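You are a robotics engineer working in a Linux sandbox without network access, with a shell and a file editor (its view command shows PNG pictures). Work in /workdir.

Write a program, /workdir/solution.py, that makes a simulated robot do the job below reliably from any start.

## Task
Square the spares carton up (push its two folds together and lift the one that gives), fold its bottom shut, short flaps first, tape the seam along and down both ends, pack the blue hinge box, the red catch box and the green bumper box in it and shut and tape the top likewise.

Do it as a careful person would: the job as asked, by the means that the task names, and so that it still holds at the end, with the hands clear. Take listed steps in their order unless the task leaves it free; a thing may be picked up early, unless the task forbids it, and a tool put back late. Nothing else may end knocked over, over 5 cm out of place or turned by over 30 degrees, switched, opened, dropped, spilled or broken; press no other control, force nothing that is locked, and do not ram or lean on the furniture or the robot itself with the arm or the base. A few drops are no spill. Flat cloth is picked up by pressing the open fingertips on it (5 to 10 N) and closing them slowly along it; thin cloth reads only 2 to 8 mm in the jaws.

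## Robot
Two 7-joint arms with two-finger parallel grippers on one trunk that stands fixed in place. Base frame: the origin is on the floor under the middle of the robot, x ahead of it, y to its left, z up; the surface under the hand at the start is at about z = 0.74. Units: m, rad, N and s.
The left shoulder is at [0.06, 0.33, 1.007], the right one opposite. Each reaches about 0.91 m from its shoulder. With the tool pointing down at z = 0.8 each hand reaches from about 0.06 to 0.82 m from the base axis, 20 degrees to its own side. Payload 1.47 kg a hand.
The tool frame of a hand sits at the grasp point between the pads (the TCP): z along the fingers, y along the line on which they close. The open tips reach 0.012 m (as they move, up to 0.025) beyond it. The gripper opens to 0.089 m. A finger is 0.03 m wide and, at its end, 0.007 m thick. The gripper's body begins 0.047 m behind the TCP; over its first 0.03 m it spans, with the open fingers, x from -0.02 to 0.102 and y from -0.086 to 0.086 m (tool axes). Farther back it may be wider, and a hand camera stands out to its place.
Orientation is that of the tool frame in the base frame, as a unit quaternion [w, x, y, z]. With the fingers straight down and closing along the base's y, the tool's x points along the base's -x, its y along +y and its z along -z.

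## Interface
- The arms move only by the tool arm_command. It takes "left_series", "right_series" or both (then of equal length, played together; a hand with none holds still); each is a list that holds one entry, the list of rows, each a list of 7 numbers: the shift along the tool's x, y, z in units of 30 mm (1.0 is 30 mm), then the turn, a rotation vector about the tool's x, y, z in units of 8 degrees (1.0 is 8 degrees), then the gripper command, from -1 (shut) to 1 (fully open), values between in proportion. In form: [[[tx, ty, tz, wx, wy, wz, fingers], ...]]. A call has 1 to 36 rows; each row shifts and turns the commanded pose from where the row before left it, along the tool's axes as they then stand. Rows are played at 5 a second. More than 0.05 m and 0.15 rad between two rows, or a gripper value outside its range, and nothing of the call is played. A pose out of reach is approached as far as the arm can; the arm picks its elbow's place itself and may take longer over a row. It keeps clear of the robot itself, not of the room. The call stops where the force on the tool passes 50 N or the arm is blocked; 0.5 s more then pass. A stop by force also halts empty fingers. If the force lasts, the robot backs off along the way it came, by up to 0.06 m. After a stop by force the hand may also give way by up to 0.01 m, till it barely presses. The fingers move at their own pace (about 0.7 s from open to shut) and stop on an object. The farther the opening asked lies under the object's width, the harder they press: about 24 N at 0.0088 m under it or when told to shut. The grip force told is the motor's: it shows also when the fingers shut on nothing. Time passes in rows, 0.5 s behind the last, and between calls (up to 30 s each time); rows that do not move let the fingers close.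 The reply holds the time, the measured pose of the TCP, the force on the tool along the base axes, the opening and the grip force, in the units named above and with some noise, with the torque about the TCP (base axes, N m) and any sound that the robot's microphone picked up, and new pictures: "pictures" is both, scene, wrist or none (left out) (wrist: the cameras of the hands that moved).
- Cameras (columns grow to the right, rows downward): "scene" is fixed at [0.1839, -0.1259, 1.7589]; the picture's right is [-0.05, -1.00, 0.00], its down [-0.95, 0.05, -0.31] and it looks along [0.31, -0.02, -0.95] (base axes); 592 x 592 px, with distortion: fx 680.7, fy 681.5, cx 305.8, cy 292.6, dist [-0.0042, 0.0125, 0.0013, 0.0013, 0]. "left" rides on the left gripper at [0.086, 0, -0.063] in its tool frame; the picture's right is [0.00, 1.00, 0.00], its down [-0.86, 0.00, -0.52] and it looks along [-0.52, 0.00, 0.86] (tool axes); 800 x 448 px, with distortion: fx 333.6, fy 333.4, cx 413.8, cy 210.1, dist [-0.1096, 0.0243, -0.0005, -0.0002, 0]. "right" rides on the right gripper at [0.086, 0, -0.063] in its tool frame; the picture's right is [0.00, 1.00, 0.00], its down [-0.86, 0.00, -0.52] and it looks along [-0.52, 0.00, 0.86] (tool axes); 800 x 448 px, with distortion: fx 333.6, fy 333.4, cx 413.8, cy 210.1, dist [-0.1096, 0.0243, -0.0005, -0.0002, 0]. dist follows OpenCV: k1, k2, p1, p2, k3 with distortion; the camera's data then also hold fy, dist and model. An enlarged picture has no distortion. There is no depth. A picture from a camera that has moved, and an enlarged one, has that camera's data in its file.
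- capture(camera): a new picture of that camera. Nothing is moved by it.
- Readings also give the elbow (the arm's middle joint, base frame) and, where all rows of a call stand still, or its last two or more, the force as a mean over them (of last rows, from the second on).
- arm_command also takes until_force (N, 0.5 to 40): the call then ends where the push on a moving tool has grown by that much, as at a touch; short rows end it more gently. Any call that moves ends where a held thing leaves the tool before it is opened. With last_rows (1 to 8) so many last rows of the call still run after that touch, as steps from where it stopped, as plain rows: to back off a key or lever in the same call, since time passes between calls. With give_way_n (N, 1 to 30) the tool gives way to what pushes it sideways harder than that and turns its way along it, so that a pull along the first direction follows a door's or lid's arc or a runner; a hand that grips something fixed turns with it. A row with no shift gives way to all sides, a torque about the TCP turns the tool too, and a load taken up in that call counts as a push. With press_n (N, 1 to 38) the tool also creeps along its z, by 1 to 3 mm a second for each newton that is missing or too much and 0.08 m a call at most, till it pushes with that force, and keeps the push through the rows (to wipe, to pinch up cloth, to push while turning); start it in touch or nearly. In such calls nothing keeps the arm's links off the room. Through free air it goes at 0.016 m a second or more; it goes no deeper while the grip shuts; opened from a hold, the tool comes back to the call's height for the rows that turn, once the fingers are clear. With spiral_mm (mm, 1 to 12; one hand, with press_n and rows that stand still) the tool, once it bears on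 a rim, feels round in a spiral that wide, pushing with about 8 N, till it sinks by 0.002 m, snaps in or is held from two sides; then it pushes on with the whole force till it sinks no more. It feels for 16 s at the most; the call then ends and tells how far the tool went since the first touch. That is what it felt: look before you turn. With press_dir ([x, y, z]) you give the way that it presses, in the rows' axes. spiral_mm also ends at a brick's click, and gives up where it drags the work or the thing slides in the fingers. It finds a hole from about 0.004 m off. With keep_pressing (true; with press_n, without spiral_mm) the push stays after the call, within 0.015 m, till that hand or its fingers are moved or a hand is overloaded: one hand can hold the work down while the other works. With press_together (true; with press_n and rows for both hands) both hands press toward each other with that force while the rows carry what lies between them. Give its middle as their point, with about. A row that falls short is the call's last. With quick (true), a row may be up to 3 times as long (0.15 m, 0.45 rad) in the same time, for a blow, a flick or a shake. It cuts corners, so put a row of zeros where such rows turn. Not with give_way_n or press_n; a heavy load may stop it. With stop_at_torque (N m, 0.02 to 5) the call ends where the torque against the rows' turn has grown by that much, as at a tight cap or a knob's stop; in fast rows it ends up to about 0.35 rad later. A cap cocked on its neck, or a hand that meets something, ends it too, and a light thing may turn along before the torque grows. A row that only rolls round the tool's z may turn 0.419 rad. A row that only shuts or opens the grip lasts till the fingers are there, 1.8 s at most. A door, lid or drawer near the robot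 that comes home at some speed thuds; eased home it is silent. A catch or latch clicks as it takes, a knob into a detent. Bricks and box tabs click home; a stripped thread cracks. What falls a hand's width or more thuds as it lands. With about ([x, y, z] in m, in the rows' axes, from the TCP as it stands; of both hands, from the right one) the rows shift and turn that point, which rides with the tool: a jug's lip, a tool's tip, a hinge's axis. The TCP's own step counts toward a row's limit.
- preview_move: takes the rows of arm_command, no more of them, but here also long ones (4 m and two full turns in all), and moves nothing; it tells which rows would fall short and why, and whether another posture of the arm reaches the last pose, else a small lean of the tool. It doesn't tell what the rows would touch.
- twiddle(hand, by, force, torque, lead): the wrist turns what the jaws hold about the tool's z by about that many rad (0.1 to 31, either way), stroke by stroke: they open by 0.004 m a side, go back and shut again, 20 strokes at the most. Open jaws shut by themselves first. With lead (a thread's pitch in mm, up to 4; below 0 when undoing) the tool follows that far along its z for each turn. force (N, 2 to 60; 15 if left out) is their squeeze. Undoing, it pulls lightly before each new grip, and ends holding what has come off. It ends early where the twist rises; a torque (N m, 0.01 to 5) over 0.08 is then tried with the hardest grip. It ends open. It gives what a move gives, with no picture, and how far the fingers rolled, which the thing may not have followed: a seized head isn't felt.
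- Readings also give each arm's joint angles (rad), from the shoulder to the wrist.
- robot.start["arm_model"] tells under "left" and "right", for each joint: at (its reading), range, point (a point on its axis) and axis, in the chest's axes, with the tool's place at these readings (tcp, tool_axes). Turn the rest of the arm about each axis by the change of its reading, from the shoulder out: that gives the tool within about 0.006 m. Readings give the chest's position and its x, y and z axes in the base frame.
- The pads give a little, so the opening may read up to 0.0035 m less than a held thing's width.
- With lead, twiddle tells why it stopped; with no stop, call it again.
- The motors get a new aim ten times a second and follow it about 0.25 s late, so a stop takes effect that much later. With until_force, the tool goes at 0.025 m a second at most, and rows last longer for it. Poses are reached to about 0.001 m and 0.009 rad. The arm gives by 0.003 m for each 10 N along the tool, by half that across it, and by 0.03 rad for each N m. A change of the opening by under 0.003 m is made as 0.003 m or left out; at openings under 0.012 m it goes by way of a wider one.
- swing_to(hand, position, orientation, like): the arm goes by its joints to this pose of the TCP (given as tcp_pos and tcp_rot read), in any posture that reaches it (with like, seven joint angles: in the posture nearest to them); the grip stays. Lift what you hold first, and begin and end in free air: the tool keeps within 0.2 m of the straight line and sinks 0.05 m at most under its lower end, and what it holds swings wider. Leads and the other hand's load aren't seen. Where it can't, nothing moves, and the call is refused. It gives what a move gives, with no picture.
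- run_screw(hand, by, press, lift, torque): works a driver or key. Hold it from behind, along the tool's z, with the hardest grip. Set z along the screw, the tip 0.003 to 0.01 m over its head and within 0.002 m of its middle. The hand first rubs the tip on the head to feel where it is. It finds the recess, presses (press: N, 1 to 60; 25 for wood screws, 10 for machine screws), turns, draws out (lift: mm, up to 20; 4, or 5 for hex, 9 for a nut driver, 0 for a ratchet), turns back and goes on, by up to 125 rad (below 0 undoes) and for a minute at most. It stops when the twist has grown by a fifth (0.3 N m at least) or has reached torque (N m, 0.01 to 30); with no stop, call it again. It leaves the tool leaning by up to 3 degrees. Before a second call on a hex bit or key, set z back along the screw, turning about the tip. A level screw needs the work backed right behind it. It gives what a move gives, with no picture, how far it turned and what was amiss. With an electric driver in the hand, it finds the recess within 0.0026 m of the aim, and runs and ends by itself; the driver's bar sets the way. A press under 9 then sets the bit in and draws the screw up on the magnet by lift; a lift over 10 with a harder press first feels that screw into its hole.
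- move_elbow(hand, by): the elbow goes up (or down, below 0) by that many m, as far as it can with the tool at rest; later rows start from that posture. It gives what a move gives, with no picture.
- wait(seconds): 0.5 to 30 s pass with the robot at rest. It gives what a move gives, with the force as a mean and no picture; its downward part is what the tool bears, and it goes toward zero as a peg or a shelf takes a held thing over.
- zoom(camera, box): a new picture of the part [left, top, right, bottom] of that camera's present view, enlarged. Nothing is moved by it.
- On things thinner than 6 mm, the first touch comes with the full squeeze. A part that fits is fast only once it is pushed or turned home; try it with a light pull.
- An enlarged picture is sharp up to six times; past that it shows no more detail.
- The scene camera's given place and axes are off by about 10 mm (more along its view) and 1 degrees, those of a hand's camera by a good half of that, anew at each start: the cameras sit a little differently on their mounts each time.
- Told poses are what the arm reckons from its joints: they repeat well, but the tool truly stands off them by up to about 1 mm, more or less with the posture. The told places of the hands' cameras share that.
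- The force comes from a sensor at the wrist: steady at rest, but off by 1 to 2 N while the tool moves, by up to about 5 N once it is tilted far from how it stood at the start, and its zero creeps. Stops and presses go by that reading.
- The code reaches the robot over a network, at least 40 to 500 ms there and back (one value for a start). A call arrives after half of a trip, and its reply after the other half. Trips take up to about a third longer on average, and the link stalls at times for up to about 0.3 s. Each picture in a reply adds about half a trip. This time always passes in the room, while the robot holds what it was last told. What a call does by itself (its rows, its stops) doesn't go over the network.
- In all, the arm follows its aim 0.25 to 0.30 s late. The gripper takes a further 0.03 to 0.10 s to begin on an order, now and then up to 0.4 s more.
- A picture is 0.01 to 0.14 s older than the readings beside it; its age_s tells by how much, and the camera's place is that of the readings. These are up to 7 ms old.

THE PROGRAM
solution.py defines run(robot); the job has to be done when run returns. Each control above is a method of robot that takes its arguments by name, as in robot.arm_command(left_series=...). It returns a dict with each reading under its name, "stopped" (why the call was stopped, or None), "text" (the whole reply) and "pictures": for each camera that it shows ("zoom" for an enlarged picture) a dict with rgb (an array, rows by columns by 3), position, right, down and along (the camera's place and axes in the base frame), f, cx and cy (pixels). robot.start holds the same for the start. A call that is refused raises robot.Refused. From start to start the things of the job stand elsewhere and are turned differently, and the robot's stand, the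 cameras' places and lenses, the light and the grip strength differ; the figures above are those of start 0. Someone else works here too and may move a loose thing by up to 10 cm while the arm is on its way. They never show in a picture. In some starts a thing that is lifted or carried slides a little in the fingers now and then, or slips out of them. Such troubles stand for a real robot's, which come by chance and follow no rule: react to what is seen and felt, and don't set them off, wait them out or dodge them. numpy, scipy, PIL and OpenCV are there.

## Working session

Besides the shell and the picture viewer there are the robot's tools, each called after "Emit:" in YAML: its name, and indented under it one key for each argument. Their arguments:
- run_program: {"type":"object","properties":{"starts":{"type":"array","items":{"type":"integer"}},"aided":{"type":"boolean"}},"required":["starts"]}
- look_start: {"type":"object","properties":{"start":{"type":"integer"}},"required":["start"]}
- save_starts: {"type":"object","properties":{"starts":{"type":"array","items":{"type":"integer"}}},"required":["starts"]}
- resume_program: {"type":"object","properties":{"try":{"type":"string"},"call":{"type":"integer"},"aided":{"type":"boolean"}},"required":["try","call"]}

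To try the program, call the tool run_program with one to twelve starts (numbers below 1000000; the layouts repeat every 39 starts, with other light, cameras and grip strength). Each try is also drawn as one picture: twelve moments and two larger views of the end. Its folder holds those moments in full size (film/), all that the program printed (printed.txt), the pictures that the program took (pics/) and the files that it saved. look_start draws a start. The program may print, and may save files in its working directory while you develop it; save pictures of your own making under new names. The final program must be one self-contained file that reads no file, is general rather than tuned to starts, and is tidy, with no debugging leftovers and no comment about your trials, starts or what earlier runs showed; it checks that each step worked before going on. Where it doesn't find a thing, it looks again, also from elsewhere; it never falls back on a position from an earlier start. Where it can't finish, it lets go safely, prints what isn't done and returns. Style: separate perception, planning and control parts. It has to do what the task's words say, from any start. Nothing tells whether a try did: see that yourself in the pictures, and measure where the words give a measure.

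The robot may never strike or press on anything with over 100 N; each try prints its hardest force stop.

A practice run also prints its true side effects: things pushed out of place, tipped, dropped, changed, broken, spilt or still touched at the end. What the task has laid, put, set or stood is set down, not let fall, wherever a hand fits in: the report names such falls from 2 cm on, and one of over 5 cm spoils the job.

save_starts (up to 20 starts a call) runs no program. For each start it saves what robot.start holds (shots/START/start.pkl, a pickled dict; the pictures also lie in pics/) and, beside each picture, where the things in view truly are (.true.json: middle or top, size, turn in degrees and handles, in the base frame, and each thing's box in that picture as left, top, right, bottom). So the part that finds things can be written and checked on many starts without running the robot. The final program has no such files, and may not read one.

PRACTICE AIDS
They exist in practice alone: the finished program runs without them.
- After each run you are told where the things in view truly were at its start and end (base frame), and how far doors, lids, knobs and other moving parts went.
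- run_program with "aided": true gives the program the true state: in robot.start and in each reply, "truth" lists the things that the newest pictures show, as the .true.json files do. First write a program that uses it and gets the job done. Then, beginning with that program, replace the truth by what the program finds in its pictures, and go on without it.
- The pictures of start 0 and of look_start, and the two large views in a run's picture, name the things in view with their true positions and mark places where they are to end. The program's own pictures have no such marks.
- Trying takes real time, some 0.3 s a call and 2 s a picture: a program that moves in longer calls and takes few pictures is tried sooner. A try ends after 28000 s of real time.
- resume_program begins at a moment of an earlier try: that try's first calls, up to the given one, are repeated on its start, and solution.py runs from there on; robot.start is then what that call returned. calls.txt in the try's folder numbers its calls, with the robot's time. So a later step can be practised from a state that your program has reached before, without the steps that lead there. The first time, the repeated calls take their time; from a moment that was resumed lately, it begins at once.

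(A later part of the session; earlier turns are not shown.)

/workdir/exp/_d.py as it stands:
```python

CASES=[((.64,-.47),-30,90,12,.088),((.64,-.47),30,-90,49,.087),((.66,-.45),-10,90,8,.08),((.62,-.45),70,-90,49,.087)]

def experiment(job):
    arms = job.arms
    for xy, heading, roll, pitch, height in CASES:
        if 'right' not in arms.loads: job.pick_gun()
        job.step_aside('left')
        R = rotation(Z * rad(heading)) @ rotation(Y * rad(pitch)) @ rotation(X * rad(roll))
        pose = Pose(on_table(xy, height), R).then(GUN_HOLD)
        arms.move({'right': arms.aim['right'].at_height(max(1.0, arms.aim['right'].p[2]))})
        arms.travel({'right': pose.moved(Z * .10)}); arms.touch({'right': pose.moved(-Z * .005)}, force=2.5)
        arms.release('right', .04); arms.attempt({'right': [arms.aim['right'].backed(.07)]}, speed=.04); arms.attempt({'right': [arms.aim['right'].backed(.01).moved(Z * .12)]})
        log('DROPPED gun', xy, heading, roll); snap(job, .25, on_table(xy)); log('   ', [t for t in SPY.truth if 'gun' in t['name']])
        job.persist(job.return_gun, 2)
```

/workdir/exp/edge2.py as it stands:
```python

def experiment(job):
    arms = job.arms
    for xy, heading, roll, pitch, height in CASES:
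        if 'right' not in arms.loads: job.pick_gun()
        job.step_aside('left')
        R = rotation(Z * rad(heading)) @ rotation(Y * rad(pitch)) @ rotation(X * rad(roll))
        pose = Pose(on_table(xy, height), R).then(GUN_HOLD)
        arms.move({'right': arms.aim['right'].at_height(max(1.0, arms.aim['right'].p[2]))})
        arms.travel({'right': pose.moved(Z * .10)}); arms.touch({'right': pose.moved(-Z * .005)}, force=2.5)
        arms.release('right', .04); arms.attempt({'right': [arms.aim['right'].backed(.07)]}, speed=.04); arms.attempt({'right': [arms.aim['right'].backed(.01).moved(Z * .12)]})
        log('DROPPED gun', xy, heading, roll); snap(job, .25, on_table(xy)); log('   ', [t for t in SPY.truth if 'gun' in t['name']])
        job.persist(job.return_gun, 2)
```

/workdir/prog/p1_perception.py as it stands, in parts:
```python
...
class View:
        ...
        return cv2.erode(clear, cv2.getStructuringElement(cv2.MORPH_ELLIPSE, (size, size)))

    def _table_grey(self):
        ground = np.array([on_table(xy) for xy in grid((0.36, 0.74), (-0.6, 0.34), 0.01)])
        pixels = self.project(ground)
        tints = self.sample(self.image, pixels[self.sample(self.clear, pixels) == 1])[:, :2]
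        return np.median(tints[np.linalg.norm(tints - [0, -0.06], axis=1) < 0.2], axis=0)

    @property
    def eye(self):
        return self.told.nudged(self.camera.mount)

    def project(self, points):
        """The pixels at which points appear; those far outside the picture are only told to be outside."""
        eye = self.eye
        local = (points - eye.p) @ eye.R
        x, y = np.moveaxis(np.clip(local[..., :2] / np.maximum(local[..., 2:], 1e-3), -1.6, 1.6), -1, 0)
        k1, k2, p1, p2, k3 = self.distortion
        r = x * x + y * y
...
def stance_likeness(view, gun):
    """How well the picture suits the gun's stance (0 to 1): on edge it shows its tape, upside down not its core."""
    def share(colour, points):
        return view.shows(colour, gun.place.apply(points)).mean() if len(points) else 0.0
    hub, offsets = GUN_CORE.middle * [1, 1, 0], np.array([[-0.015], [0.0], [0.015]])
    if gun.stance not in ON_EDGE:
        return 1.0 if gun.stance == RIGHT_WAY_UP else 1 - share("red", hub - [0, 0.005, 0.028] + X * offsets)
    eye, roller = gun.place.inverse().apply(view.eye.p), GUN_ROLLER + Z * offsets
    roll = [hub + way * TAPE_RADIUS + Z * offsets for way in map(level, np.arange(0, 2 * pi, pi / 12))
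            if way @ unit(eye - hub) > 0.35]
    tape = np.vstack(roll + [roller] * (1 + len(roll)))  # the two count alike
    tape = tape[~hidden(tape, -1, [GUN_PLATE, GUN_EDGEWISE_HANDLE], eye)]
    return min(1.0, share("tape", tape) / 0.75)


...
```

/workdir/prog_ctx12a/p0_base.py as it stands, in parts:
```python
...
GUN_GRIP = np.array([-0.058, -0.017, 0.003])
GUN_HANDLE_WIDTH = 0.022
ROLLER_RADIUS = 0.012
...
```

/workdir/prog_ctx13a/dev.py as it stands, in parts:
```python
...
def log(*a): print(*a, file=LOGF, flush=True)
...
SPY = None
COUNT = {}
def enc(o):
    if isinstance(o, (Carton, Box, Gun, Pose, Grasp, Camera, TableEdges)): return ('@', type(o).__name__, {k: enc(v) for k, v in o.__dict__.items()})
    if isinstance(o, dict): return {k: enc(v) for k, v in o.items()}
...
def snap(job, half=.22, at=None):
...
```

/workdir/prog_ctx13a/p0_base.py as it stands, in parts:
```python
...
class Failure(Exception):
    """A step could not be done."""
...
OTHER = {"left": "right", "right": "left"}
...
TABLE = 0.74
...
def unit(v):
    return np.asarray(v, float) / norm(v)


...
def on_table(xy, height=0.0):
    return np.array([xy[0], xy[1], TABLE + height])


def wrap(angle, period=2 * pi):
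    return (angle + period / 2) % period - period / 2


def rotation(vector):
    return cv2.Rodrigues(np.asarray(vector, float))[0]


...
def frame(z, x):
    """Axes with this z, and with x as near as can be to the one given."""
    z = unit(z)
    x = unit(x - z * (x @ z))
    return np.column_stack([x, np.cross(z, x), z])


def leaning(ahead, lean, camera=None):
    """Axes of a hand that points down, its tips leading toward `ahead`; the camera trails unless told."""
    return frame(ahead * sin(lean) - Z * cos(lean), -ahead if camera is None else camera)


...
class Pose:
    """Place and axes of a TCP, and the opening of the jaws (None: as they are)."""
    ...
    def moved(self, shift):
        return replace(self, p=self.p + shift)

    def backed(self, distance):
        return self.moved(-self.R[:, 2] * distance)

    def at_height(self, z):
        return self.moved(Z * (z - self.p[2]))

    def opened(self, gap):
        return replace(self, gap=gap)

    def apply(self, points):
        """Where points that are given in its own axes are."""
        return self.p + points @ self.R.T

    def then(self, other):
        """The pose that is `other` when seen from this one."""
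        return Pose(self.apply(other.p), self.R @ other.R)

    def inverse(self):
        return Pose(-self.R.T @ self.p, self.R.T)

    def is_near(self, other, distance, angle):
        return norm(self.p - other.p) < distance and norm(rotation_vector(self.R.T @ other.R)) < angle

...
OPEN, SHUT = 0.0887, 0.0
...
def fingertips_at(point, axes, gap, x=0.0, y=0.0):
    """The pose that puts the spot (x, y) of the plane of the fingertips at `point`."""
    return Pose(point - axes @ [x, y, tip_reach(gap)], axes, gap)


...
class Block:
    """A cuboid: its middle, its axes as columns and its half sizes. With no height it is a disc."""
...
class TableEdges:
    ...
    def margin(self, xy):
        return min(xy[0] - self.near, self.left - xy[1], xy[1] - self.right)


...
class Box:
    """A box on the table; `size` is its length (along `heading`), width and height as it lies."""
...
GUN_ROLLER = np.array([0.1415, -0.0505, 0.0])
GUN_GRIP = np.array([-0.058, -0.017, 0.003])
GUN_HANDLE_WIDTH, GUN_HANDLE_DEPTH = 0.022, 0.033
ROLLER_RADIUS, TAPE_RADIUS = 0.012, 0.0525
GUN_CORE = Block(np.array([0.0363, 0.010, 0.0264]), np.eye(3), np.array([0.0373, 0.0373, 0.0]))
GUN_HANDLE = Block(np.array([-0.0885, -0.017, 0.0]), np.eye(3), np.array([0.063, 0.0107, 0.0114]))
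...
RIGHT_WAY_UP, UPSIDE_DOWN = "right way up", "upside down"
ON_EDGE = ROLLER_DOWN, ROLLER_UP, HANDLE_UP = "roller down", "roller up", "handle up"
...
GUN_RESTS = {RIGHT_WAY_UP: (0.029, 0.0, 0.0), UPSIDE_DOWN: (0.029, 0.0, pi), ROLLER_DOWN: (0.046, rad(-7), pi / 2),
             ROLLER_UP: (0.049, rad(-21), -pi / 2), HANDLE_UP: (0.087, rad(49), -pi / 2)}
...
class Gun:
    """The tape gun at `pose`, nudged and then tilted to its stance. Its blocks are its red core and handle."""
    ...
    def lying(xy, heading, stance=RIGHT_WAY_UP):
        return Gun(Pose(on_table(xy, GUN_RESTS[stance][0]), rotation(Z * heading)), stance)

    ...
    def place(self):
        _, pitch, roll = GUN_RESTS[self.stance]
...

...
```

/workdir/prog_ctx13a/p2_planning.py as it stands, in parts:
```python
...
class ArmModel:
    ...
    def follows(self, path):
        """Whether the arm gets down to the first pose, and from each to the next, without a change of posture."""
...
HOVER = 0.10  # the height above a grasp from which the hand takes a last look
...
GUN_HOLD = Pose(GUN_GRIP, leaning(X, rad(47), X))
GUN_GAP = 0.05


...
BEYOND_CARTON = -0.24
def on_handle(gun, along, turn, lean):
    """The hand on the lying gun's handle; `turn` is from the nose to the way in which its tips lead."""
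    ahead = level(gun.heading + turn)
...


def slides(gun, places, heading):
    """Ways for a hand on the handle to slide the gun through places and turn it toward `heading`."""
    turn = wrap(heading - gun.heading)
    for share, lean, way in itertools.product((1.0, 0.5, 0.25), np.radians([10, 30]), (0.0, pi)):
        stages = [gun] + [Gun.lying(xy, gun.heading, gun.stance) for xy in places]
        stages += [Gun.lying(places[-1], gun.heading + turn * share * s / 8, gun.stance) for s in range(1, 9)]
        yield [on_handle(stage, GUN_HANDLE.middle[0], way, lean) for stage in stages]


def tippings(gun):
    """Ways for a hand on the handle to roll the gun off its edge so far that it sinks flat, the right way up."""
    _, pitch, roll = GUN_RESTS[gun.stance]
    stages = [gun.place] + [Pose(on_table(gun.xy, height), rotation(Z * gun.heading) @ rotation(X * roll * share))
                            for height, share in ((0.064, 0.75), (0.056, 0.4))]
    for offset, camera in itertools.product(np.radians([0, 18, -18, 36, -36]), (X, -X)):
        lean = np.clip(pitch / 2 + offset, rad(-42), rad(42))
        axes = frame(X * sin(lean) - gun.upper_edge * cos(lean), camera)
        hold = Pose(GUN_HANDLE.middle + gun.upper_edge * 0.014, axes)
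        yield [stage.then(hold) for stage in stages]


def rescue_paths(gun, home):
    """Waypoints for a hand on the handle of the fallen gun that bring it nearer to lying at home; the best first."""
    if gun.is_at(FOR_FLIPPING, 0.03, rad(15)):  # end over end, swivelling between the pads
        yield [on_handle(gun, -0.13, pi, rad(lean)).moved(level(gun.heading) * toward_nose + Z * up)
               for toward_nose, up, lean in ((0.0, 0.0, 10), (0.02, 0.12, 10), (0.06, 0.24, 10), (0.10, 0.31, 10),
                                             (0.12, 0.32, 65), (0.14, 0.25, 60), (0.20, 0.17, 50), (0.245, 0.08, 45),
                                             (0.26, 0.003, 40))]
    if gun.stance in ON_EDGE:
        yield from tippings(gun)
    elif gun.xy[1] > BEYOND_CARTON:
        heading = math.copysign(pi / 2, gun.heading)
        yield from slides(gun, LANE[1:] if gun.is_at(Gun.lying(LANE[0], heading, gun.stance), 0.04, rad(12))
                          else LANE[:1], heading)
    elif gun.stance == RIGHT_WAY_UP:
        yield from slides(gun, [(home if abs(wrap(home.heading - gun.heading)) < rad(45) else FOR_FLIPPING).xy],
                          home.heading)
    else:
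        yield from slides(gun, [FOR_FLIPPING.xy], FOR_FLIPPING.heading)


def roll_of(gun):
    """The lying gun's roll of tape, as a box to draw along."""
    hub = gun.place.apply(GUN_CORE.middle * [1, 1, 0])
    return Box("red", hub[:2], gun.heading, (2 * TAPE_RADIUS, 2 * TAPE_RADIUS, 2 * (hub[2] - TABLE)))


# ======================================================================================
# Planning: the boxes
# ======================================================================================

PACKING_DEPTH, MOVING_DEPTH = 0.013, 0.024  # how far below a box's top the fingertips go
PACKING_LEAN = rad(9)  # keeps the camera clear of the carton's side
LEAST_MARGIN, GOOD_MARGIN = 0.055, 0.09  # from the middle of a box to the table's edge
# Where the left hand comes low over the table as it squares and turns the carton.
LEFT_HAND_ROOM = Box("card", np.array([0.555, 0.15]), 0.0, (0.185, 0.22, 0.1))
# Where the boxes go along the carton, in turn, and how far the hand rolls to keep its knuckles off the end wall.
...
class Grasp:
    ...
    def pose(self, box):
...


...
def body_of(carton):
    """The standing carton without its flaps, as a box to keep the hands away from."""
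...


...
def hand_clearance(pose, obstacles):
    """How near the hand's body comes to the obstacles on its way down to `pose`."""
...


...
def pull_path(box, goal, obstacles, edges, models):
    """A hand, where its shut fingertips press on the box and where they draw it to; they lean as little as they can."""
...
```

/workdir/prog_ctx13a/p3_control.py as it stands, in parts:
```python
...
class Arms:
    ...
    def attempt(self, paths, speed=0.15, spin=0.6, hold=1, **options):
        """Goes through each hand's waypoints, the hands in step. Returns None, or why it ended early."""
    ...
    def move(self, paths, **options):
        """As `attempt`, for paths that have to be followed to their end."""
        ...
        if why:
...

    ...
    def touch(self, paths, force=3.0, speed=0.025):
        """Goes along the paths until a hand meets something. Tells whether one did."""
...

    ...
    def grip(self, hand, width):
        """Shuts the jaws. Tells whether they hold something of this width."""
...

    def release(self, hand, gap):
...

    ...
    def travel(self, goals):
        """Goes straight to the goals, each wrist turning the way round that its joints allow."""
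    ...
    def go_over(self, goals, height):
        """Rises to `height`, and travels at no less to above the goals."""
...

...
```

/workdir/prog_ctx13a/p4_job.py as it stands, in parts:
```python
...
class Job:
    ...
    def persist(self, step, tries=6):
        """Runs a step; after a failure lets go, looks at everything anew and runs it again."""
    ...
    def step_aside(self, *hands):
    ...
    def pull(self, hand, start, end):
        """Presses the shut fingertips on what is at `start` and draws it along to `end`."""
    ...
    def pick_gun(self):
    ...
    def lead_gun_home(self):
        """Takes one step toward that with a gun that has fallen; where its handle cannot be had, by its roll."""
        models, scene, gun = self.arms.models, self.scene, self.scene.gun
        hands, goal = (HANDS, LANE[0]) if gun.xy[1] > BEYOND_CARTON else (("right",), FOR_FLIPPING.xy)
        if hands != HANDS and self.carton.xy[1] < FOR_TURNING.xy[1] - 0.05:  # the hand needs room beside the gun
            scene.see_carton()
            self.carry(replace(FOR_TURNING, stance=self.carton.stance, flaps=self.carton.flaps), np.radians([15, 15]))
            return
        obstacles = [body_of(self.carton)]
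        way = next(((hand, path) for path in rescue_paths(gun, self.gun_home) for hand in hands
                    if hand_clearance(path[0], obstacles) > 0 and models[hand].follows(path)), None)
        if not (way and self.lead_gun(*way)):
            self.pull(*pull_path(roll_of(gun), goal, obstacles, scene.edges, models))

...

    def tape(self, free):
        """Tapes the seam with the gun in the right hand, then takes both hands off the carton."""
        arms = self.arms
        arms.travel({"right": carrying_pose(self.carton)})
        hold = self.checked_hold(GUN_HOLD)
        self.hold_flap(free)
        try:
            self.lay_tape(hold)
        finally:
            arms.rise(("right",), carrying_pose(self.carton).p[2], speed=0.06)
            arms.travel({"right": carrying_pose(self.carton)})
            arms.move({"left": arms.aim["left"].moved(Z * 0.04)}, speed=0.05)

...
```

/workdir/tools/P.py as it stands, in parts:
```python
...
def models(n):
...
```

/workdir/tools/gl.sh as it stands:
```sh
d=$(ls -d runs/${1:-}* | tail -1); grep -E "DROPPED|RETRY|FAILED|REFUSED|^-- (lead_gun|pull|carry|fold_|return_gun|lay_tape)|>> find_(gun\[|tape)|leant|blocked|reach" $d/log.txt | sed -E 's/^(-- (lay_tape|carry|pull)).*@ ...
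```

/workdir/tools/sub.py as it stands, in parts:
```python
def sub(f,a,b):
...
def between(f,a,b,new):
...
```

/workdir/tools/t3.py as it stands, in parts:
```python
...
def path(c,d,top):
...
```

View /workdir/runs/097_start206/film.png

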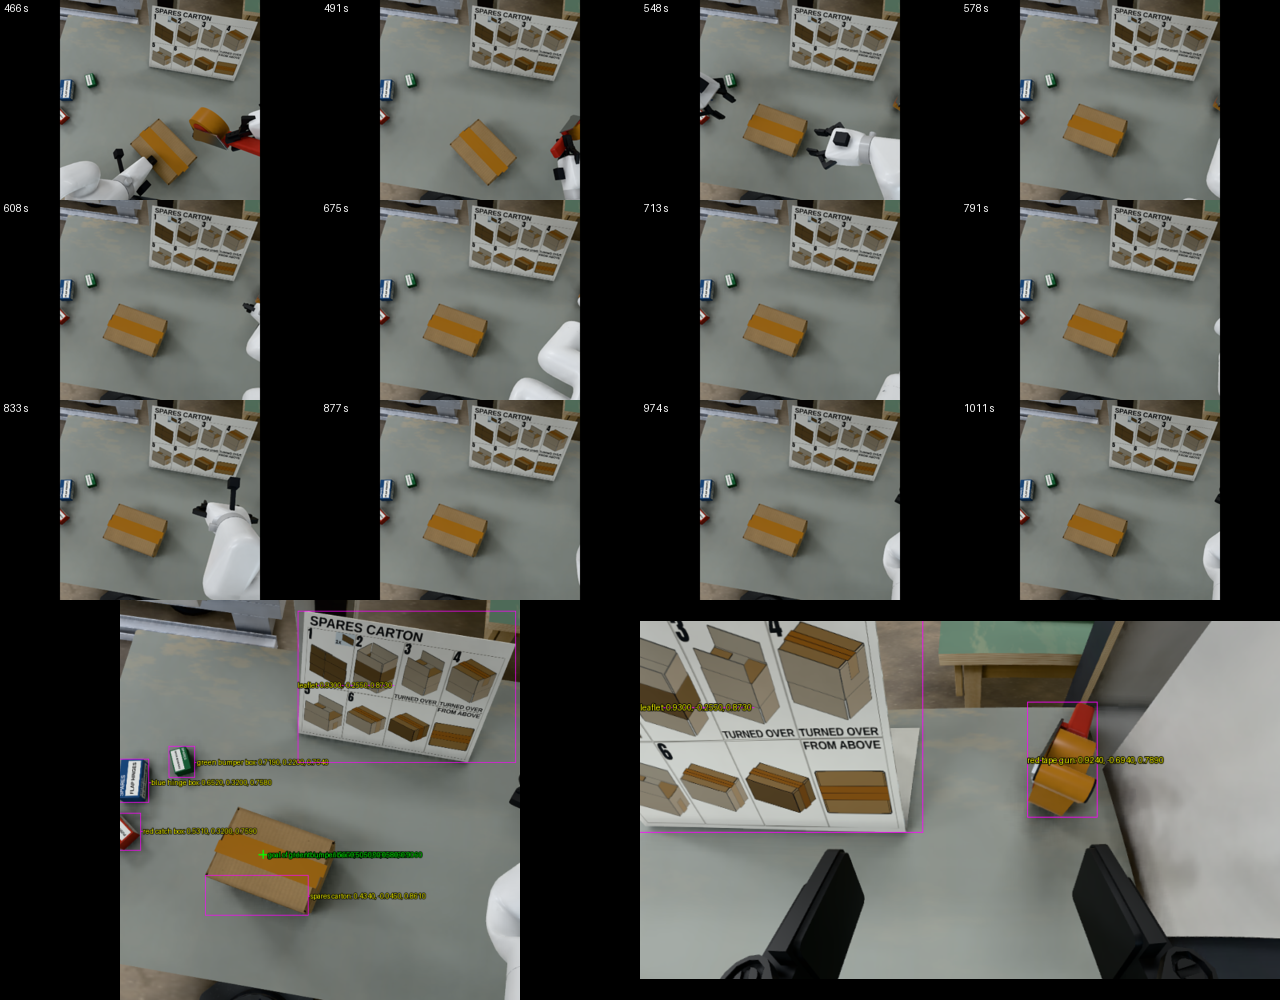

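```bash
cd /workdir && cp -r prog prog_ctx13b && cat > /tmp/e6.py <<'EOF'
exec(open('/workdir/tools/sub.py').read())
sub(0,'GUN_HANDLE_WIDTH, GUN_HANDLE_DEPTH = 0.022, 0.033','GUN_HANDLE_WIDTH = 0.022')
between(0,'''    @property
    def upper_edge''','''    @property
    def xy(self):
        return self.place''','')
between(2,'def tippings(','def rescue_paths(','')
sub(2,'''    if gun.stance in ON_EDGE:
        yield from tippings(gun)
    elif gun.xy[1] > BEYOND_CARTON:''','''    if gun.xy[1] > BEYOND_CARTON:''')
sub(2,'''2 * (hub[2] - TABLE)))
''','''2 * (hub[2] - TABLE)))


def topplings(gun, edges):
    """Ways for shut fingertips to push the gun off its edge; first those after which it lies the right way up."""
    hub = on_table(roll_of(gun).xy, 0.088)
    for side, lean, aside in itertools.product((-1, 1), np.radians([15, 35, 50]), np.radians([0, 45, -45, 90, -90])):
        way = gun.place.R[:, 2] * side
        ahead = rotation(Z * aside) @ way
        if edges.margin(hub + way * 0.08) > min(0.0, edges.margin(hub) - 0.02):
            yield [fingertips_at(hub + way * step, leaning(ahead, lean, ahead), SHUT) for step in (-0.065, 0.025)]
''')
between(4,'        obstacles = [body_of(self.carton)]','    def tape(self','''        obstacles, on_edge = [body_of(self.carton)], gun.stance in ON_EDGE
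        paths = topplings(gun, scene.edges) if on_edge else rescue_paths(gun, self.gun_home)
        way = next(((hand, path) for path in paths for hand in hands
                    if hand_clearance(path[0], obstacles) > 0 and models[hand].follows(path)), None)
        if on_edge and not way:
            raise Failure("the tape gun lies out of reach")
        if on_edge:
            self.topple_gun(*way)
        elif not (way and self.lead_gun(*way)):
            self.pull(*pull_path(roll_of(gun), goal, obstacles, scene.edges, models))

    def reach_down(self, hand, pose):
        """Brings the hand down to `pose` from above. Tells whether it got there."""
        self.step_aside(OTHER[hand])
        self.go_over({hand: pose})
        self.arms.move({hand: pose.moved(Z * HOVER)})
        self.arms.touch({hand: [pose, pose]}, force=5.0)
        return self.arms.aim[hand].is_near(pose, 0.01, 0.1)

    def topple_gun(self, hand, path):
        if self.reach_down(hand, path[0]):
            self.arms.attempt({hand: path}, speed=0.04)

    def lead_gun(self, hand, path):
        """Grips the gun's handle at the start of the path, and lets go at its end. Tells whether it got hold of it."""
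        arms, gun = self.arms, self.scene.gun
        held = self.reach_down(hand, path[0].opened(GUN_GAP)) and arms.grip(hand, GUN_HANDLE_WIDTH)
        if held:
            arms.attempt({hand: path}, speed=0.08, spin=0.5)
            self.scene.gun = Gun.lying(gun.xy + (arms.aim[hand].p - path[0].p)[:2], gun.heading, gun.stance)
        arms.release(hand, GUN_GAP)
        arms.attempt({hand: arms.aim[hand].backed(0.07)}, speed=0.08)
        return held

''')
sub(4,'''"""Takes one step toward that with a gun that has fallen; where its handle cannot be had, by its roll."""''','''"""Takes one step toward that with a gun that has fallen: lays it flat, or moves it by its handle or roll."""''')
EOF
python3 /tmp/e6.py; python3 tools/lint.py 1; sed -i 's/lead_gun|pull|/lead_gun|topple_gun|pull|/' tools/gl.sh; grep -n "lead_gun" prog/dev.py | cut -c1-200
(echo; echo "CASES=[((.62,-.44),-30,90,12,.088),((.64,-.47),30,-90,49,.087),((.62,-.52),40,-88,-5,.06),((.62,-.45),70,-90,49,.087)]"; cat exp/edge2.py) > exp/_d.py; python3 tools/mk.py -r 3 -s 094_start206:195 -x exp/_d.py
```

```text
default never overridden solve rounds
default never overridden persist tries
2301 lines; >120: 0 max 120
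140:        if COUNT[name, str(a[:1])[:14]] > 5 + DEV['retries'] and name not in ('checked_hold', 'lead_gun', 'lead_gun_home', 'return_gun', 'pull', 'carry', 'park_boxes', 'bring_carton', 'put_box'): 
built 2492
```

```bash
cd /workdir && sed -i "s/name not in ('checked_hold', 'lead_gun',/name not in ('checked_hold', 'reach_down', 'topple_gun', 'lead_gun',/" prog/dev.py && sed -n 125,174p prog/dev.py | cut -c1-260; python3 tools/mk.py -r 3 -s 094_start206:195 -x exp/_d.py
```

```text
for _n in ('find_tape', 'shows_inside', 'find_table_edges'): watched(_n, None)

def pack_state(job):
    return dict(job=enc({k: v for k, v in job.__dict__.items() if k not in ('arms', 'scene')}), aim=enc(job.arms.aim), loads=job.arms.loads,
                scene=enc({k: v for k, v in job.scene.__dict__.items() if k != 'arms'}), n=job.arms.robot.n,
                model={k: job.arms.robot.start[k] for k in ('arm_model', 'chest position', 'chest axes')})
def where(e): return '>'.join(f.name for f in traceback.extract_tb(e.__traceback__) if f.name not in ('g', 'run', 'persist'))
def traced(name, f):
    @functools.wraps(f)
    def g(self, *a, **k):
        if name == 'let_go':
            e = sys.exc_info()[1]; log('!!!! RETRY', repr(e), where(e)); print('retry @%d' % SPY.n, e, '|', where(e)); snap(self, .3)
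            SPY.retries += 1
            if SPY.retries > DEV['retries']: raise KeyboardInterrupt
        COUNT[name, str(a[:1])[:14]] = COUNT.get((name, str(a[:1])[:14]), 0) + 1
        if COUNT[name, str(a[:1])[:14]] > 5 + DEV['retries'] and name not in ('checked_hold', 'reach_down', 'topple_gun', 'lead_gun', 'lead_gun_home', 'return_gun', 'pull', 'carry', 'park_boxes', 'bring_carton', 'put_box'): print('loop in', name); raise Keyboa
        log(f'-- {name}', *[show(x) for x in a if not isinstance(x, (dict, list)) and not callable(x)], f'@{self.arms.robot.n}')
        pickle.dump(pack_state(self), open(f'states/{self.arms.robot.n:04d}.pkl', 'wb'))
        return f(self, *a, **k)
    return g
os.makedirs('states', exist_ok=True)
for _n, _f in list(vars(Job).items()):
    if callable(_f) and not _n.startswith('_') and _n not in ('steps', 'persist', 'go_over', 'is_unhandy', 'step_aside', 'hold_flap', 'hover_at_box', 'hover', 'free_grasp', 'find_parking'): setattr(Job, _n, traced(_n, _f))
def snap(job, half=.22, at=None):
    if not job.carton: return
    r = job.arms.robot; cam = dict(position=np.array([.184, -.126, 1.759]), right=np.array([-.05, -1, 0]), down=np.array([-.95, .05, -.31]), along=np.array([.31, -.02, -.95]))
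    if 'scene' in r.start.get('pictures', {}): cam = {k: np.array(r.start['pictures']['scene'][k]) for k in cam}
    d = (job.carton.middle if at is None else at) - cam['position']; z = d @ cam['along']; k = min(half * 680 / z, 295)
    u = np.clip(300 + 680 * (d @ cam['right']) / z, k, 592 - k); v = np.clip(296 + 680 * (d @ cam['down']) / z, k, 592 - k)
    r.zoom(camera='scene', box=[int(u - k), int(v - k), int(u + k), int(v + k)])
    log('   snap', ' '.join(f"{''.join(w[:2] if i == 0 else w[0] for i, w in enumerate(t['name'].split()[2:]))}={t['now']:.0f}" for t in r.truth or [] if 'now' in t),
        *[f"{t['name'][:3]}{f3(np.c_[job.carton.along, job.carton.across, Z].T @ (np.array(t['centre']) - on_table(job.carton.xy)))}y{(t['yaw'] - math.degrees(job.carton.heading)) % 180:.0f}t{t['tilt']:.0f}" for t in r.truth or [] if t['name'].endswith(' box')
def run(robot):
    global SPY
    st = pickle.loads(base64.b64decode(DEV['state'])) if DEV['state'] else None
    SPY = spy = Spy(robot, st['n'] if st else 0, st and st['model']); job = Job(spy); spy.job = job; spy.retries = 0; t0 = time.process_time()
    if st: job.__dict__.update(dec(st['job'])); job.arms.aim = dec(st['aim']); job.arms.loads = st['loads']; job.scene.__dict__.update(dec(st['scene']))
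    try:
        if 'experiment' in globals(): experiment(job)
        else:
            for i, (name, step) in list(enumerate(job.steps()))[DEV['first']:DEV['last']]:
                log(f'==== step {i} {name} @{spy.n}'); job.persist(step)
        log('FINISHED'); print('finished @%d' % spy.n)
    except KeyboardInterrupt: log('FAILED too many retries')
    except Exception as e:
        log('FAILED', ''.join(traceback.format_exception(e)[-4:]) if not isinstance(e, Failure) else repr(e) + ' in ' + where(e))
        print('FAILED', repr(e), where(e))
        try: snap(job, .3)
        except Exception: pass
    pickle.dump(pack_state(job), open(f'states/{spy.n:04d}.pkl', 'wb')); log('end @%d cpu %.0f' % (spy.n, time.process_time() - t0))
built 2492
```

Emit:
resume_program:
  try: "094_start206"
  call: 195
  aided: true

```text
start 206: the program ran to its end; ended at 1889 s after 605 calls; force stops 0; side effects: none; picture: runs/098_start206/film.png
truly, at the start (base frame, m): spares carton middle [0.593, -0.067, 0.742], turned -88.0 degrees; blue hinge box middle [0.654, 0.103, 0.758], turned -27.0 degrees; spares carton inside top [0.549, -0.069, 0.813], turned -88.0 degrees; red catch box middle [0.796, 0.136, 0.759], turned 10.0 degrees; green bumper box middle [0.719, 0.22, 0.754], turned -153.0 degrees; spares carton back bottom flap middle [0.512, -0.21, 0.751], turned to 0.0 degrees (shut 90.0, open 0.0); spares carton front bottom flap middle [0.507, -0.07, 0.742], turned to 0.0 degrees (shut 90.0, open 0.0); spares carton left bottom flap middle [0.51, -0.04, 0.748], turned to 0.0 degrees (shut 90.0, open 0.0); spares carton left wall middle [0.592, -0.037, 0.748], turned to 2.0 degrees (shut 90.0, open 0.0); spares carton back wall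 middle [0.598, -0.207, 0.751], turned to 178.0 degrees (shut 90.0, open 0.0); spares carton left top flap middle [0.675, -0.034, 0.748], turned to 0.0 degrees (shut 90.0, open 0.0)
truly, at the end (base frame, m): spares carton middle [0.433, -0.045, 0.861], turned -101.0 degrees; blue hinge box middle [0.652, 0.32, 0.758], turned 11.0 degrees; spares carton inside top [0.504, -0.058, 0.906], turned -101.0 degrees; red catch box middle [0.531, 0.32, 0.759], turned 55.0 degrees; green bumper box middle [0.719, 0.22, 0.754], turned -153.0 degrees; red tape gun middle [0.643, -0.556, 0.827], turned -47.0 degrees; spares carton right wall middle [0.484, -0.161, 0.861], turned to 87.3 degrees (shut 90.0, open 0.0); spares carton right bottom flap middle [0.492, -0.126, 0.906], turned to 92.8 degrees (shut 90.0, open 0.0); leaflet middle [0.93, -0.255, 0.873], turned -92.0 degrees; spares carton right top flap middle [0.484, -0.161, 0.779], turned to -0.0 degrees (shut 90.0, open 0.0)
truly, parts that move: spares carton back bottom flap turns from 90 (shut) to 0 (open) degrees: 0 at the start, 0 to 90.1 on the way, 90.1 at the end; spares carton front bottom flap turns from 90 (shut) to 0 (open) degrees: 0 at the start, 0 to 90.3 on the way, 90.3 at the end; spares carton left bottom flap turns from 90 (shut) to 0 (open) degrees: 0 at the start, 0 to 90 on the way, 90 at the end; spares carton left wall turns from 90 (shut) to 0 (open) degrees: 2 at the start, 2 to 87.3 on the way, 87.3 at the end; spares carton back wall turns from 90 (shut) to 0 (open) degrees: 178 at the start, 92.7 to 178 on the way, 92.7 at the end; spares carton left top flap turns from 90 (shut) to 0 (open) degrees: 0 at the start, 0 to 0 on the way, 0 at the end; spares carton right bottom flap turns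 from 90 (shut) to 0 (open) degrees: 92.8 at the start, 92.8 to 92.8 on the way, 92.8 at the end; spares carton right wall turns from 90 (shut) to 0 (open) degrees: 87.3 at the start, 87.3 to 87.3 on the way, 87.3 at the end
retry @456 the tape gun could not be put back | return_gun
retry @687 the tape gun could not be put back | return_gun
FAILED Failure('the tape gun could not be put back') experiment>return_gun
```

```bash
cd /workdir && sh tools/gl.sh "" 90
```

```text
DROPPED gun (0.62, -0.44) -30 90
-- return_gun @204
  >> find_gun[2] gun (0.4221,-0.6961,0.7890) h101.5 roller up s=0.40
  >> find_gun[2] gun (0.4778,0.3620,0.7860) h112.1 roller down s=0.05
  >> find_gun[2] gun (0.4049,-0.7054) h120.9 upside down s=0.37
  >> find_gun[1] gun (0.4034,-0.7078) h119.5 upside down s=0.39 ERR (2.4,0.2) h1.5 
  >> find_gun[1] gun (0.3960,-0.7199,0.7860) h115.2 roller down s=0.39
  >> find_gun[1] gun (0.5319,0.2790) h-105.4 s=0.11
  >> find_gun[1] gun (0.4038,-0.7063) h122.1 upside down s=0.37
  >> find_gun[1] gun (0.4031,-0.7072) h119.6 upside down s=0.40 ERR (2.1,0.8) h1.6 
  >> find_gun[1] gun (0.4215,-0.6958,0.7890) h101.6 roller up s=0.40
  >> find_gun[1] gun (0.5645,0.2386,0.8270) h120.7 handle up s=0.06
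  >> find_gun[1] gun (0.4043,-0.7065) h122.1 upside down s=0.38
  >> find_gun[1] gun (0.4022,-0.7075) h120.9 upside down s=0.41 ERR (1.2,0.5) h2.9 
  >> find_gun[1] gun (0.4212,-0.6956,0.7890) h101.5 roller up s=0.39
  >> find_gun[1] gun (0.5636,0.2385,0.8270) h123.5 handle up s=0.06
  >> find_gun[1] gun (0.4046,-0.7057) h120.9 upside down s=0.36
-- carry @251
  >> find_gun[1] gun (0.4033,-0.7070) h119.6 upside down s=0.40 ERR (2.3,1.0) h1.6 
  >> find_gun[1] gun (0.4219,-0.6956,0.7890) h101.5 roller up s=0.39
  >> find_gun[1] gun (0.4996,0.2236) h13.9 s=0.08
  >> find_gun[1] gun (0.4040,-0.7053) h122.0 upside down s=0.37
-- lead_gun right @276
-- reach_down right pose (0.4322,-0.7923,0.7720) z(0.086,-0.151,-0.985) @276
  >> find_gun[1] gun (0.5798,-0.4786) h-179.0 upside down s=0.85 ERR (-1.2,0.4) h1.0 
  >> find_gun[1] gun (0.5858,-0.4791) h-179.8 upside down s=0.77 ERR (4.8,-0.1) h0.2 
-- lead_gun right @291
-- reach_down right pose (0.7159,-0.4956,0.7720) z(0.174,0.001,-0.985) @291
  >> find_gun[1] gun (0.5660,-0.4775) h2.3 s=0.22 ERR (-39.0,3.5) h2.3 
  >> find_gun[1] gun (0.6042,-0.4793) h0.6 s=0.87 ERR (-0.8,1.7) h0.6 
  >> find_gun[1] gun (0.6038,-0.4808) h0.1 s=0.94 ERR (-1.2,0.2) h0.1 
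-- lead_gun right @310
-- reach_down right pose (0.5153,-0.4981,0.7720) z(0.174,0.000,-0.985) @310
  >> find_gun[1] gun (0.5789,-0.4834) h25.6 s=0.90 ERR (-0.1,-0.4) h-0.4 
  >> find_gun[1] gun (0.5791,-0.4833) h26.0 s=0.93 ERR (0.1,-0.3) h0.0 
  >> find_gun[1] gun (0.5792,-0.4842) h25.9 s=0.94 ERR (0.2,-1.2) h-0.1 
DROPPED gun (0.64, -0.47) 30 -90
-- return_gun @342
  >> find_gun[2] gun (0.6453,-0.4708,0.8270) h22.5 handle up s=0.87 ERR (-0.7,0.2) h-0.5 
  >> find_gun[1] gun (0.6489,-0.4701,0.8270) h23.2 handle up s=0.90 ERR (2.9,0.9) h0.2 
-- topple_gun right @351
-- reach_down right pose (0.6358,-0.3981,0.8516) z(0.102,-0.238,-0.966) @351
  >> find_gun[1] gun (0.6624,-0.5290,0.8270) h7.6 handle up s=0.73 ERR (-1.6,-1.0) h-0.4 
  >> find_gun[1] gun (0.6674,-0.5279,0.8270) h8.5 handle up s=0.90 ERR (3.4,0.1) h0.5 
-- topple_gun right @365
-- reach_down right pose (0.6893,-0.5948,0.8516) z(0.154,0.208,-0.966) @365
  >> find_gun[1] gun (0.6584,-0.4613,0.8270) h6.2 handle up s=0.69 ERR (4.4,-2.3) h0.2 
  >> find_gun[1] gun (0.6562,-0.4601,0.8270) h5.8 handle up s=0.82 ERR (2.2,-1.1) h-0.2 
-- topple_gun right @378
-- reach_down right pose (0.6652,-0.3875,0.8516) z(0.026,-0.257,-0.966) @378
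  >> find_gun[1] gun (0.6532,-0.5235,0.8270) h-6.0 handle up s=0.81 ERR (-1.8,-1.5) h-1.0 
  >> find_gun[1] gun (0.6565,-0.5229,0.8270) h-4.7 handle up s=0.81 ERR (1.5,-0.9) h0.3 
-- topple_gun right @391
-- reach_down right pose (0.6669,-0.5953,0.8516) z(0.021,0.258,-0.966) @391
  >> find_gun[1] gun (0.6511,-0.4571,0.8270) h5.7 handle up s=0.68 ERR (-2.9,-0.1) h0.7 
  >> find_gun[1] gun (0.6573,-0.4570,0.8270) h4.9 handle up s=0.87 ERR (3.3,-0.0) h-0.1 
-- topple_gun right @404
-- reach_down right pose (0.6674,-0.3846,0.8516) z(0.022,-0.258,-0.966) @404
  >> find_gun[1] gun (0.6425,-0.5165,0.8270) h-9.0 handle up s=0.49 ERR (-9.5,-0.5) h3.0 
  >> find_gun[1] gun (0.6517,-0.5158,0.8270) h-12.3 handle up s=0.86 ERR (-0.3,0.2) h-0.3 
  >> find_gun[1] gun (0.6538,-0.5163,0.8270) h-10.6 handle up s=0.77 ERR (1.8,-0.3) h1.4 
-- topple_gun right @419
-- reach_down right pose (0.6829,-0.4492,0.8516) z(-0.047,-0.254,-0.966) @419
  >> find_gun[1] gun (0.6343,-0.5773,0.8270) h-24.4 handle up s=0.78 ERR (-0.7,-1.3) h-0.4 
  >> find_gun[1] gun (0.5360,-0.5553,0.8270) h178.8 handle up s=0.17 ERR (-99.0,20.7) h-157.2 
  >> find_gun[1] gun (0.6348,-0.5760,0.8270) h-24.6 handle up s=0.85 ERR (-0.2,-0.0) h-0.6 
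-- topple_gun right @435
-- reach_down right pose (0.6200,-0.6476,0.8516) z(0.108,0.235,-0.966) @435
  >> find_gun[1] gun (0.6642,-0.5177,0.8270) h-19.0 handle up s=0.66 ERR (3.2,-3.7) h0.0 
  >> find_gun[1] gun (0.6619,-0.5151,0.8270) h-18.9 handle up s=0.80 ERR (0.9,-1.1) h0.1 
-- topple_gun right @447
-- reach_down right pose (0.7004,-0.4528,0.8516) z(-0.084,-0.245,-0.966) @447
  >> find_gun[1] gun (0.6354,-0.5742,0.8270) h-30.7 handle up s=0.78 ERR (-1.6,-1.2) h-0.7 
!!!! RETRY Failure('the tape gun could not be put back') return_gun
-- return_gun @457
  >> find_gun[2] gun (0.6356,-0.5728,0.8270) h-30.8 handle up s=0.89 ERR (-1.4,0.2) h-0.8 
  >> find_gun[1] gun (0.5417,-0.5411,0.8270) h171.6 handle up s=0.17 ERR (-95.3,31.9) h-158.4 
  >> find_gun[1] gun (0.6354,-0.5728,0.8270) h-30.8 handle up s=0.89 ERR (-1.6,0.2) h-0.8 
-- topple_gun right @471
-- reach_down right pose (0.6129,-0.6424,0.8516) z(0.132,0.222,-0.966) @471
  >> find_gun[1] gun (0.6713,-0.5183,0.8270) h-27.6 handle up s=0.73 ERR (2.3,-4.3) h-0.6 
  >> find_gun[1] gun (0.6728,-0.5169,0.8270) h-27.0 handle up s=0.88 ERR (3.8,-2.9) h0.0 
-- topple_gun right @483
-- reach_down right pose (0.7197,-0.4608,0.8516) z(-0.117,-0.231,-0.966) @483
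  >> find_gun[1] gun (0.6349,-0.5625,0.8270) h-48.1 handle up s=0.77 ERR (-1.1,-0.5) h-1.1 
  >> find_gun[1] gun (0.6389,-0.5656,0.8270) h-47.3 handle up s=0.82 ERR (2.9,-3.6) h-0.3 
-- topple_gun right @496
-- reach_down right pose (0.5975,-0.6259,0.8516) z(0.190,0.175,-0.966) @496
  >> find_gun[1] gun (0.6761,-0.5202,0.8270) h-27.4 handle up s=0.74 ERR (2.1,-5.2) h-0.4 
  >> find_gun[1] gun (0.6777,-0.5187,0.8270) h-26.8 handle up s=0.86 ERR (3.7,-3.7) h0.2 
```

```bash
cd /workdir && cp prog/dev.py /tmp/dev_new.py && cp prog_ctx13b/p*.py prog/ && cat > /tmp/e7.py <<'EOF'
exec(open('/workdir/tools/sub.py').read())
sub(0,'GUN_HANDLE_WIDTH, GUN_HANDLE_DEPTH = 0.022, 0.033\nROLLER_RADIUS, TAPE_RADIUS = 0.012, 0.0525',
 'GUN_HUB = np.array([0.0363, 0.010, 0.0])\nGUN_HANDLE_WIDTH, GUN_HANDLE_DEPTH = 0.022, 0.033\nROLLER_RADIUS, TAPE_RADIUS, ROLL_WIDTH = 0.012, 0.0525, 0.053')
sub(0,'GUN_CORE = Block(np.array([0.0363, 0.010, 0.0264]),','GUN_CORE = Block(GUN_HUB + Z * 0.0264,')
between(0,'''    @property
    def upper_edge''','''    @property
    def xy(self):
        return self.place''','')
between(1,'    hub, offsets = GUN_CORE','    tape = np.vstack(roll','''    offsets = np.array([[-0.015], [0.0], [0.015]])
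    if gun.stance not in ON_EDGE:
        return 1.0 if gun.stance == RIGHT_WAY_UP else 1 - share("red", GUN_HUB - [0, 0.005, 0.028] + X * offsets)
    eye, roller = gun.place.inverse().apply(view.eye.p), GUN_ROLLER + Z * offsets
    roll = [GUN_HUB + way * TAPE_RADIUS + Z * offsets for way in map(level, np.arange(0, 2 * pi, pi / 12))
            if way @ unit(eye - GUN_HUB) > 0.35]
''')
sub(2,'GUN_GAP = 0.05\n','GUN_ROOM = 0.028  # how much wider than a part of the gun the jaws open\nGUN_GAP = GUN_HANDLE_WIDTH + GUN_ROOM\n')
between(2,'def tippings(','def rescue_paths(','''def tippings(gun):
    """Ways for a hand on the handle or the roll to tip the gun so far that it sinks flat, the right way up.

    Each comes with the width of what is gripped.
    """
    _, pitch, roll = GUN_RESTS[gun.stance]
    stages = [gun.place] + [Pose(on_table(gun.xy, height), rotation(Z * gun.heading) @ rotation(X * roll * share))
                            for height, share in ((0.064, 0.75), (0.056, 0.4))]
    parts = (GUN_HANDLE.middle, 0.014, GUN_HANDLE_DEPTH), (GUN_HUB, 0.04, ROLL_WIDTH)
    for (middle, out, width), offset, camera in itertools.product(parts, np.radians([0, 18, -18, 36, -36]), (X, -X)):
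        lean = np.clip(pitch / 2 + offset, rad(-42), rad(42))
        hold = Pose(middle, frame(X * sin(lean) - Y * np.sign(roll) * cos(lean), camera)).backed(out)
        yield [stage.then(hold) for stage in stages], width


''')
between(2,'def slides(','def tippings(','''def slides(gun, places, heading):
    """Ways for a hand on the handle to slide the gun through places and turn it toward `heading`."""
    turn = wrap(heading - gun.heading)
    for share, lean, way in itertools.product((1.0, 0.5, 0.25), np.radians([10, 30]), (0.0, pi)):
        stages = [gun] + [Gun.lying(xy, gun.heading, gun.stance) for xy in places]
        stages += [Gun.lying(places[-1], gun.heading + turn * share * s / 8, gun.stance) for s in range(1, 9)]
        yield [on_handle(stage, GUN_HANDLE.middle[0], way, lean) for stage in stages]


''')
sub(2,'''    if gun.stance in ON_EDGE:
        yield from tippings(gun)
    elif gun.xy[1] > BEYOND_CARTON:''','''    if gun.xy[1] > BEYOND_CARTON:''')
sub(2,'''"""Waypoints for a hand on the handle of the fallen gun that bring it nearer to lying at home; the best first."""''','''"""Waypoints for a hand on the handle of the gun, which lies flat, that bring it nearer home; the best first."""''')
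sub(2,'hub = gun.place.apply(GUN_CORE.middle * [1, 1, 0])\n    return Box("red", hub[:2], gun.heading, (2 * TAPE_RADIUS, 2 * TAPE_RADIUS, 2 * (hub[2] - TABLE)))',
 'hub = gun.place.apply(GUN_HUB)\n    return Box("red", hub[:2], gun.heading, (2 * TAPE_RADIUS, 2 * TAPE_RADIUS, 2 * (hub[2] - TABLE)))')
between(4,'        obstacles = [body_of(self.carton)]','    def tape(self','''        obstacles, on_edge = [body_of(self.carton)], gun.stance in ON_EDGE
        ways = tippings(gun) if on_edge else ((path, GUN_HANDLE_WIDTH) for path in rescue_paths(gun, self.gun_home))
        way = next(((hand, path, width) for path, width in ways for hand in hands
                    if hand_clearance(path[0], obstacles) > 0 and models[hand].follows(path)), None)
        if way and self.lead_gun(*way):
            return
        if on_edge:
            raise Failure("the tape gun could not be laid flat")
        self.pull(*pull_path(roll_of(gun), goal, obstacles, scene.edges, models))

    def lead_gun(self, hand, path, width):
        """Grips the gun at the start of the path, and lets go at its end. Tells whether it got hold of it."""
        arms, gun, start = self.arms, self.scene.gun, path[0].opened(width + GUN_ROOM)
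        self.step_aside(OTHER[hand])
        self.go_over({hand: start})
        arms.move({hand: start.moved(Z * 0.12)})
        arms.touch({hand: [start, start]}, force=5.0)
        held = arms.aim[hand].is_near(start, 0.01, 0.1) and arms.grip(hand, width)
        if held:
            arms.attempt({hand: path}, speed=0.08, spin=0.5)
            self.scene.gun = Gun.lying(gun.xy + (arms.aim[hand].p - start.p)[:2], gun.heading, gun.stance)
        arms.release(hand, start.gap)
        arms.attempt({hand: arms.aim[hand].backed(0.07)}, speed=0.08)
        return held

''')
sub(4,'''"""Takes one step toward that with a gun that has fallen; where its handle cannot be had, by its roll."""''','''"""Takes one step toward that with a gun that has fallen: lays it flat, or moves it by its handle or roll."""''')
sub('d',"        COUNT[name, str(a[:1])[:14]] = COUNT.get","        if SPY.n > BUDGET[0]: print('over budget'); raise KeyboardInterrupt\n        COUNT[name, str(a[:1])[:14]] = COUNT.get")
sub('d',"COUNT = {}\n","COUNT = {}\nBUDGET = [950]\n")
EOF
python3 /tmp/e7.py; python3 tools/lint.py 1
cat > exp/edge2.py <<'EOF'

def experiment(job):
    arms = job.arms
    for xy, heading, roll, pitch, height, by_roll in CASES:
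        BUDGET[0] = SPY.n + 125
        if 'right' not in arms.loads: job.pick_gun()
        job.step_aside('left')
        R = rotation(Z * rad(heading)) @ rotation(Y * rad(pitch)) @ rotation(X * rad(roll))
        pose = Pose(on_table(xy, height), R).then(GUN_HOLD)
        arms.move({'right': arms.aim['right'].at_height(max(1.0, arms.aim['right'].p[2]))})
        arms.travel({'right': pose.moved(Z * .10)}); arms.touch({'right': pose.moved(-Z * .005)}, force=2.5)
        arms.release('right', .04); arms.attempt({'right': [arms.aim['right'].backed(.07)]}, speed=.04); arms.attempt({'right': [arms.aim['right'].backed(.01).moved(Z * .12)]})
        log('DROPPED gun', xy, heading, roll); snap(job, .25, on_table(xy)); log('   ', [t for t in SPY.truth if 'gun' in t['name']])
        globals()['tippings'] = lambda gun, k=by_roll: list(_tip(gun))[10 * k:]
        job.persist(job.return_gun, 1)
_tip = tippings
EOF
(echo; echo "CASES=[((.64,-.47),30,-90,49,.087,0),((.64,-.47),10,-90,49,.087,1),((.66,-.48),40,-88,-5,.06,1)]"; cat exp/edge2.py) > exp/_d.py; python3 tools/mk.py -r 0 -s 094_start206:195 -x exp/_d.py
```

```text
default never overridden solve rounds
default never overridden persist tries
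2299 lines; >120: 0 max 120
built 2495
```

Emit:
resume_program:
  try: "094_start206"
  call: 195
  aided: true

```text
start 206: the program ran to its end; ended at 1010 s after 236 calls; force stops 0; side effects: none; picture: runs/099_start206/film.png
truly, at the start (base frame, m): spares carton middle [0.593, -0.067, 0.742], turned -88.0 degrees; blue hinge box middle [0.654, 0.103, 0.758], turned -27.0 degrees; spares carton inside top [0.549, -0.069, 0.813], turned -88.0 degrees; red catch box middle [0.796, 0.136, 0.759], turned 10.0 degrees; green bumper box middle [0.719, 0.22, 0.754], turned -153.0 degrees; spares carton back bottom flap middle [0.512, -0.21, 0.751], turned to 0.0 degrees (shut 90.0, open 0.0); spares carton front bottom flap middle [0.507, -0.07, 0.742], turned to 0.0 degrees (shut 90.0, open 0.0); spares carton left bottom flap middle [0.51, -0.04, 0.748], turned to 0.0 degrees (shut 90.0, open 0.0); spares carton left wall middle [0.592, -0.037, 0.748], turned to 2.0 degrees (shut 90.0, open 0.0); spares carton back wall middle [0.598, -0.207, 0.751], turned to 178.0 degrees (shut 90.0, open 0.0); spares carton left top flap middle [0.675, -0.034, 0.748], turned to 0.0 degrees (shut 90.0, open 0.0)
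truly, at the end (base frame, m): spares carton middle [0.432, -0.045, 0.861], turned -101.0 degrees; blue hinge box middle [0.652, 0.32, 0.758], turned 11.0 degrees; spares carton inside top [0.503, -0.059, 0.906], turned -101.0 degrees; red catch box middle [0.531, 0.32, 0.759], turned 55.0 degrees; green bumper box middle [0.719, 0.22, 0.754], turned -153.0 degrees; red tape gun middle [0.58, -0.483, 0.769], turned 26.0 degrees; spares carton right wall middle [0.483, -0.162, 0.861], turned to 87.3 degrees (shut 90.0, open 0.0); spares carton right bottom flap middle [0.491, -0.127, 0.906], turned to 92.8 degrees (shut 90.0, open 0.0); spares carton right top flap middle [0.483, -0.162, 0.779], turned to -0.0 degrees (shut 90.0, open 0.0); spares carton back bottom flap middle [0.537, -0.072, 0.912], turned to 90.1 degrees (shut 90.0, open 0.0); spares carton back wall middle [0.572, -0.078, 0.861], turned to 92.7 degrees (shut 90.0, open 0.0); spares carton front bottom flap middle [0.467, -0.052, 0.912], turned to 90.3 degrees (shut 90.0, open 0.0)
truly, parts that move: spares carton back bottom flap turns from 90 (shut) to 0 (open) degrees: 0 at the start, 0 to 90.1 on the way, 90.1 at the end; spares carton front bottom flap turns from 90 (shut) to 0 (open) degrees: 0 at the start, 0 to 90.3 on the way, 90.3 at the end; spares carton left bottom flap turns from 90 (shut) to 0 (open) degrees: 0 at the start, 0 to 90 on the way, 90 at the end; spares carton left wall turns from 90 (shut) to 0 (open) degrees: 2 at the start, 2 to 87.3 on the way, 87.3 at the end; spares carton back wall turns from 90 (shut) to 0 (open) degrees: 178 at the start, 92.7 to 178 on the way, 92.7 at the end; spares carton left top flap turns from 90 (shut) to 0 (open) degrees: 0 at the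 start, 0 to 0 on the way, 0 at the end; spares carton right bottom flap turns from 90 (shut) to 0 (open) degrees: 92.8 at the start, 92.8 to 92.8 on the way, 92.8 at the end; spares carton right wall turns from 90 (shut) to 0 (open) degrees: 87.3 at the start, 87.3 to 87.3 on the way, 87.3 at the end
finished @431
```

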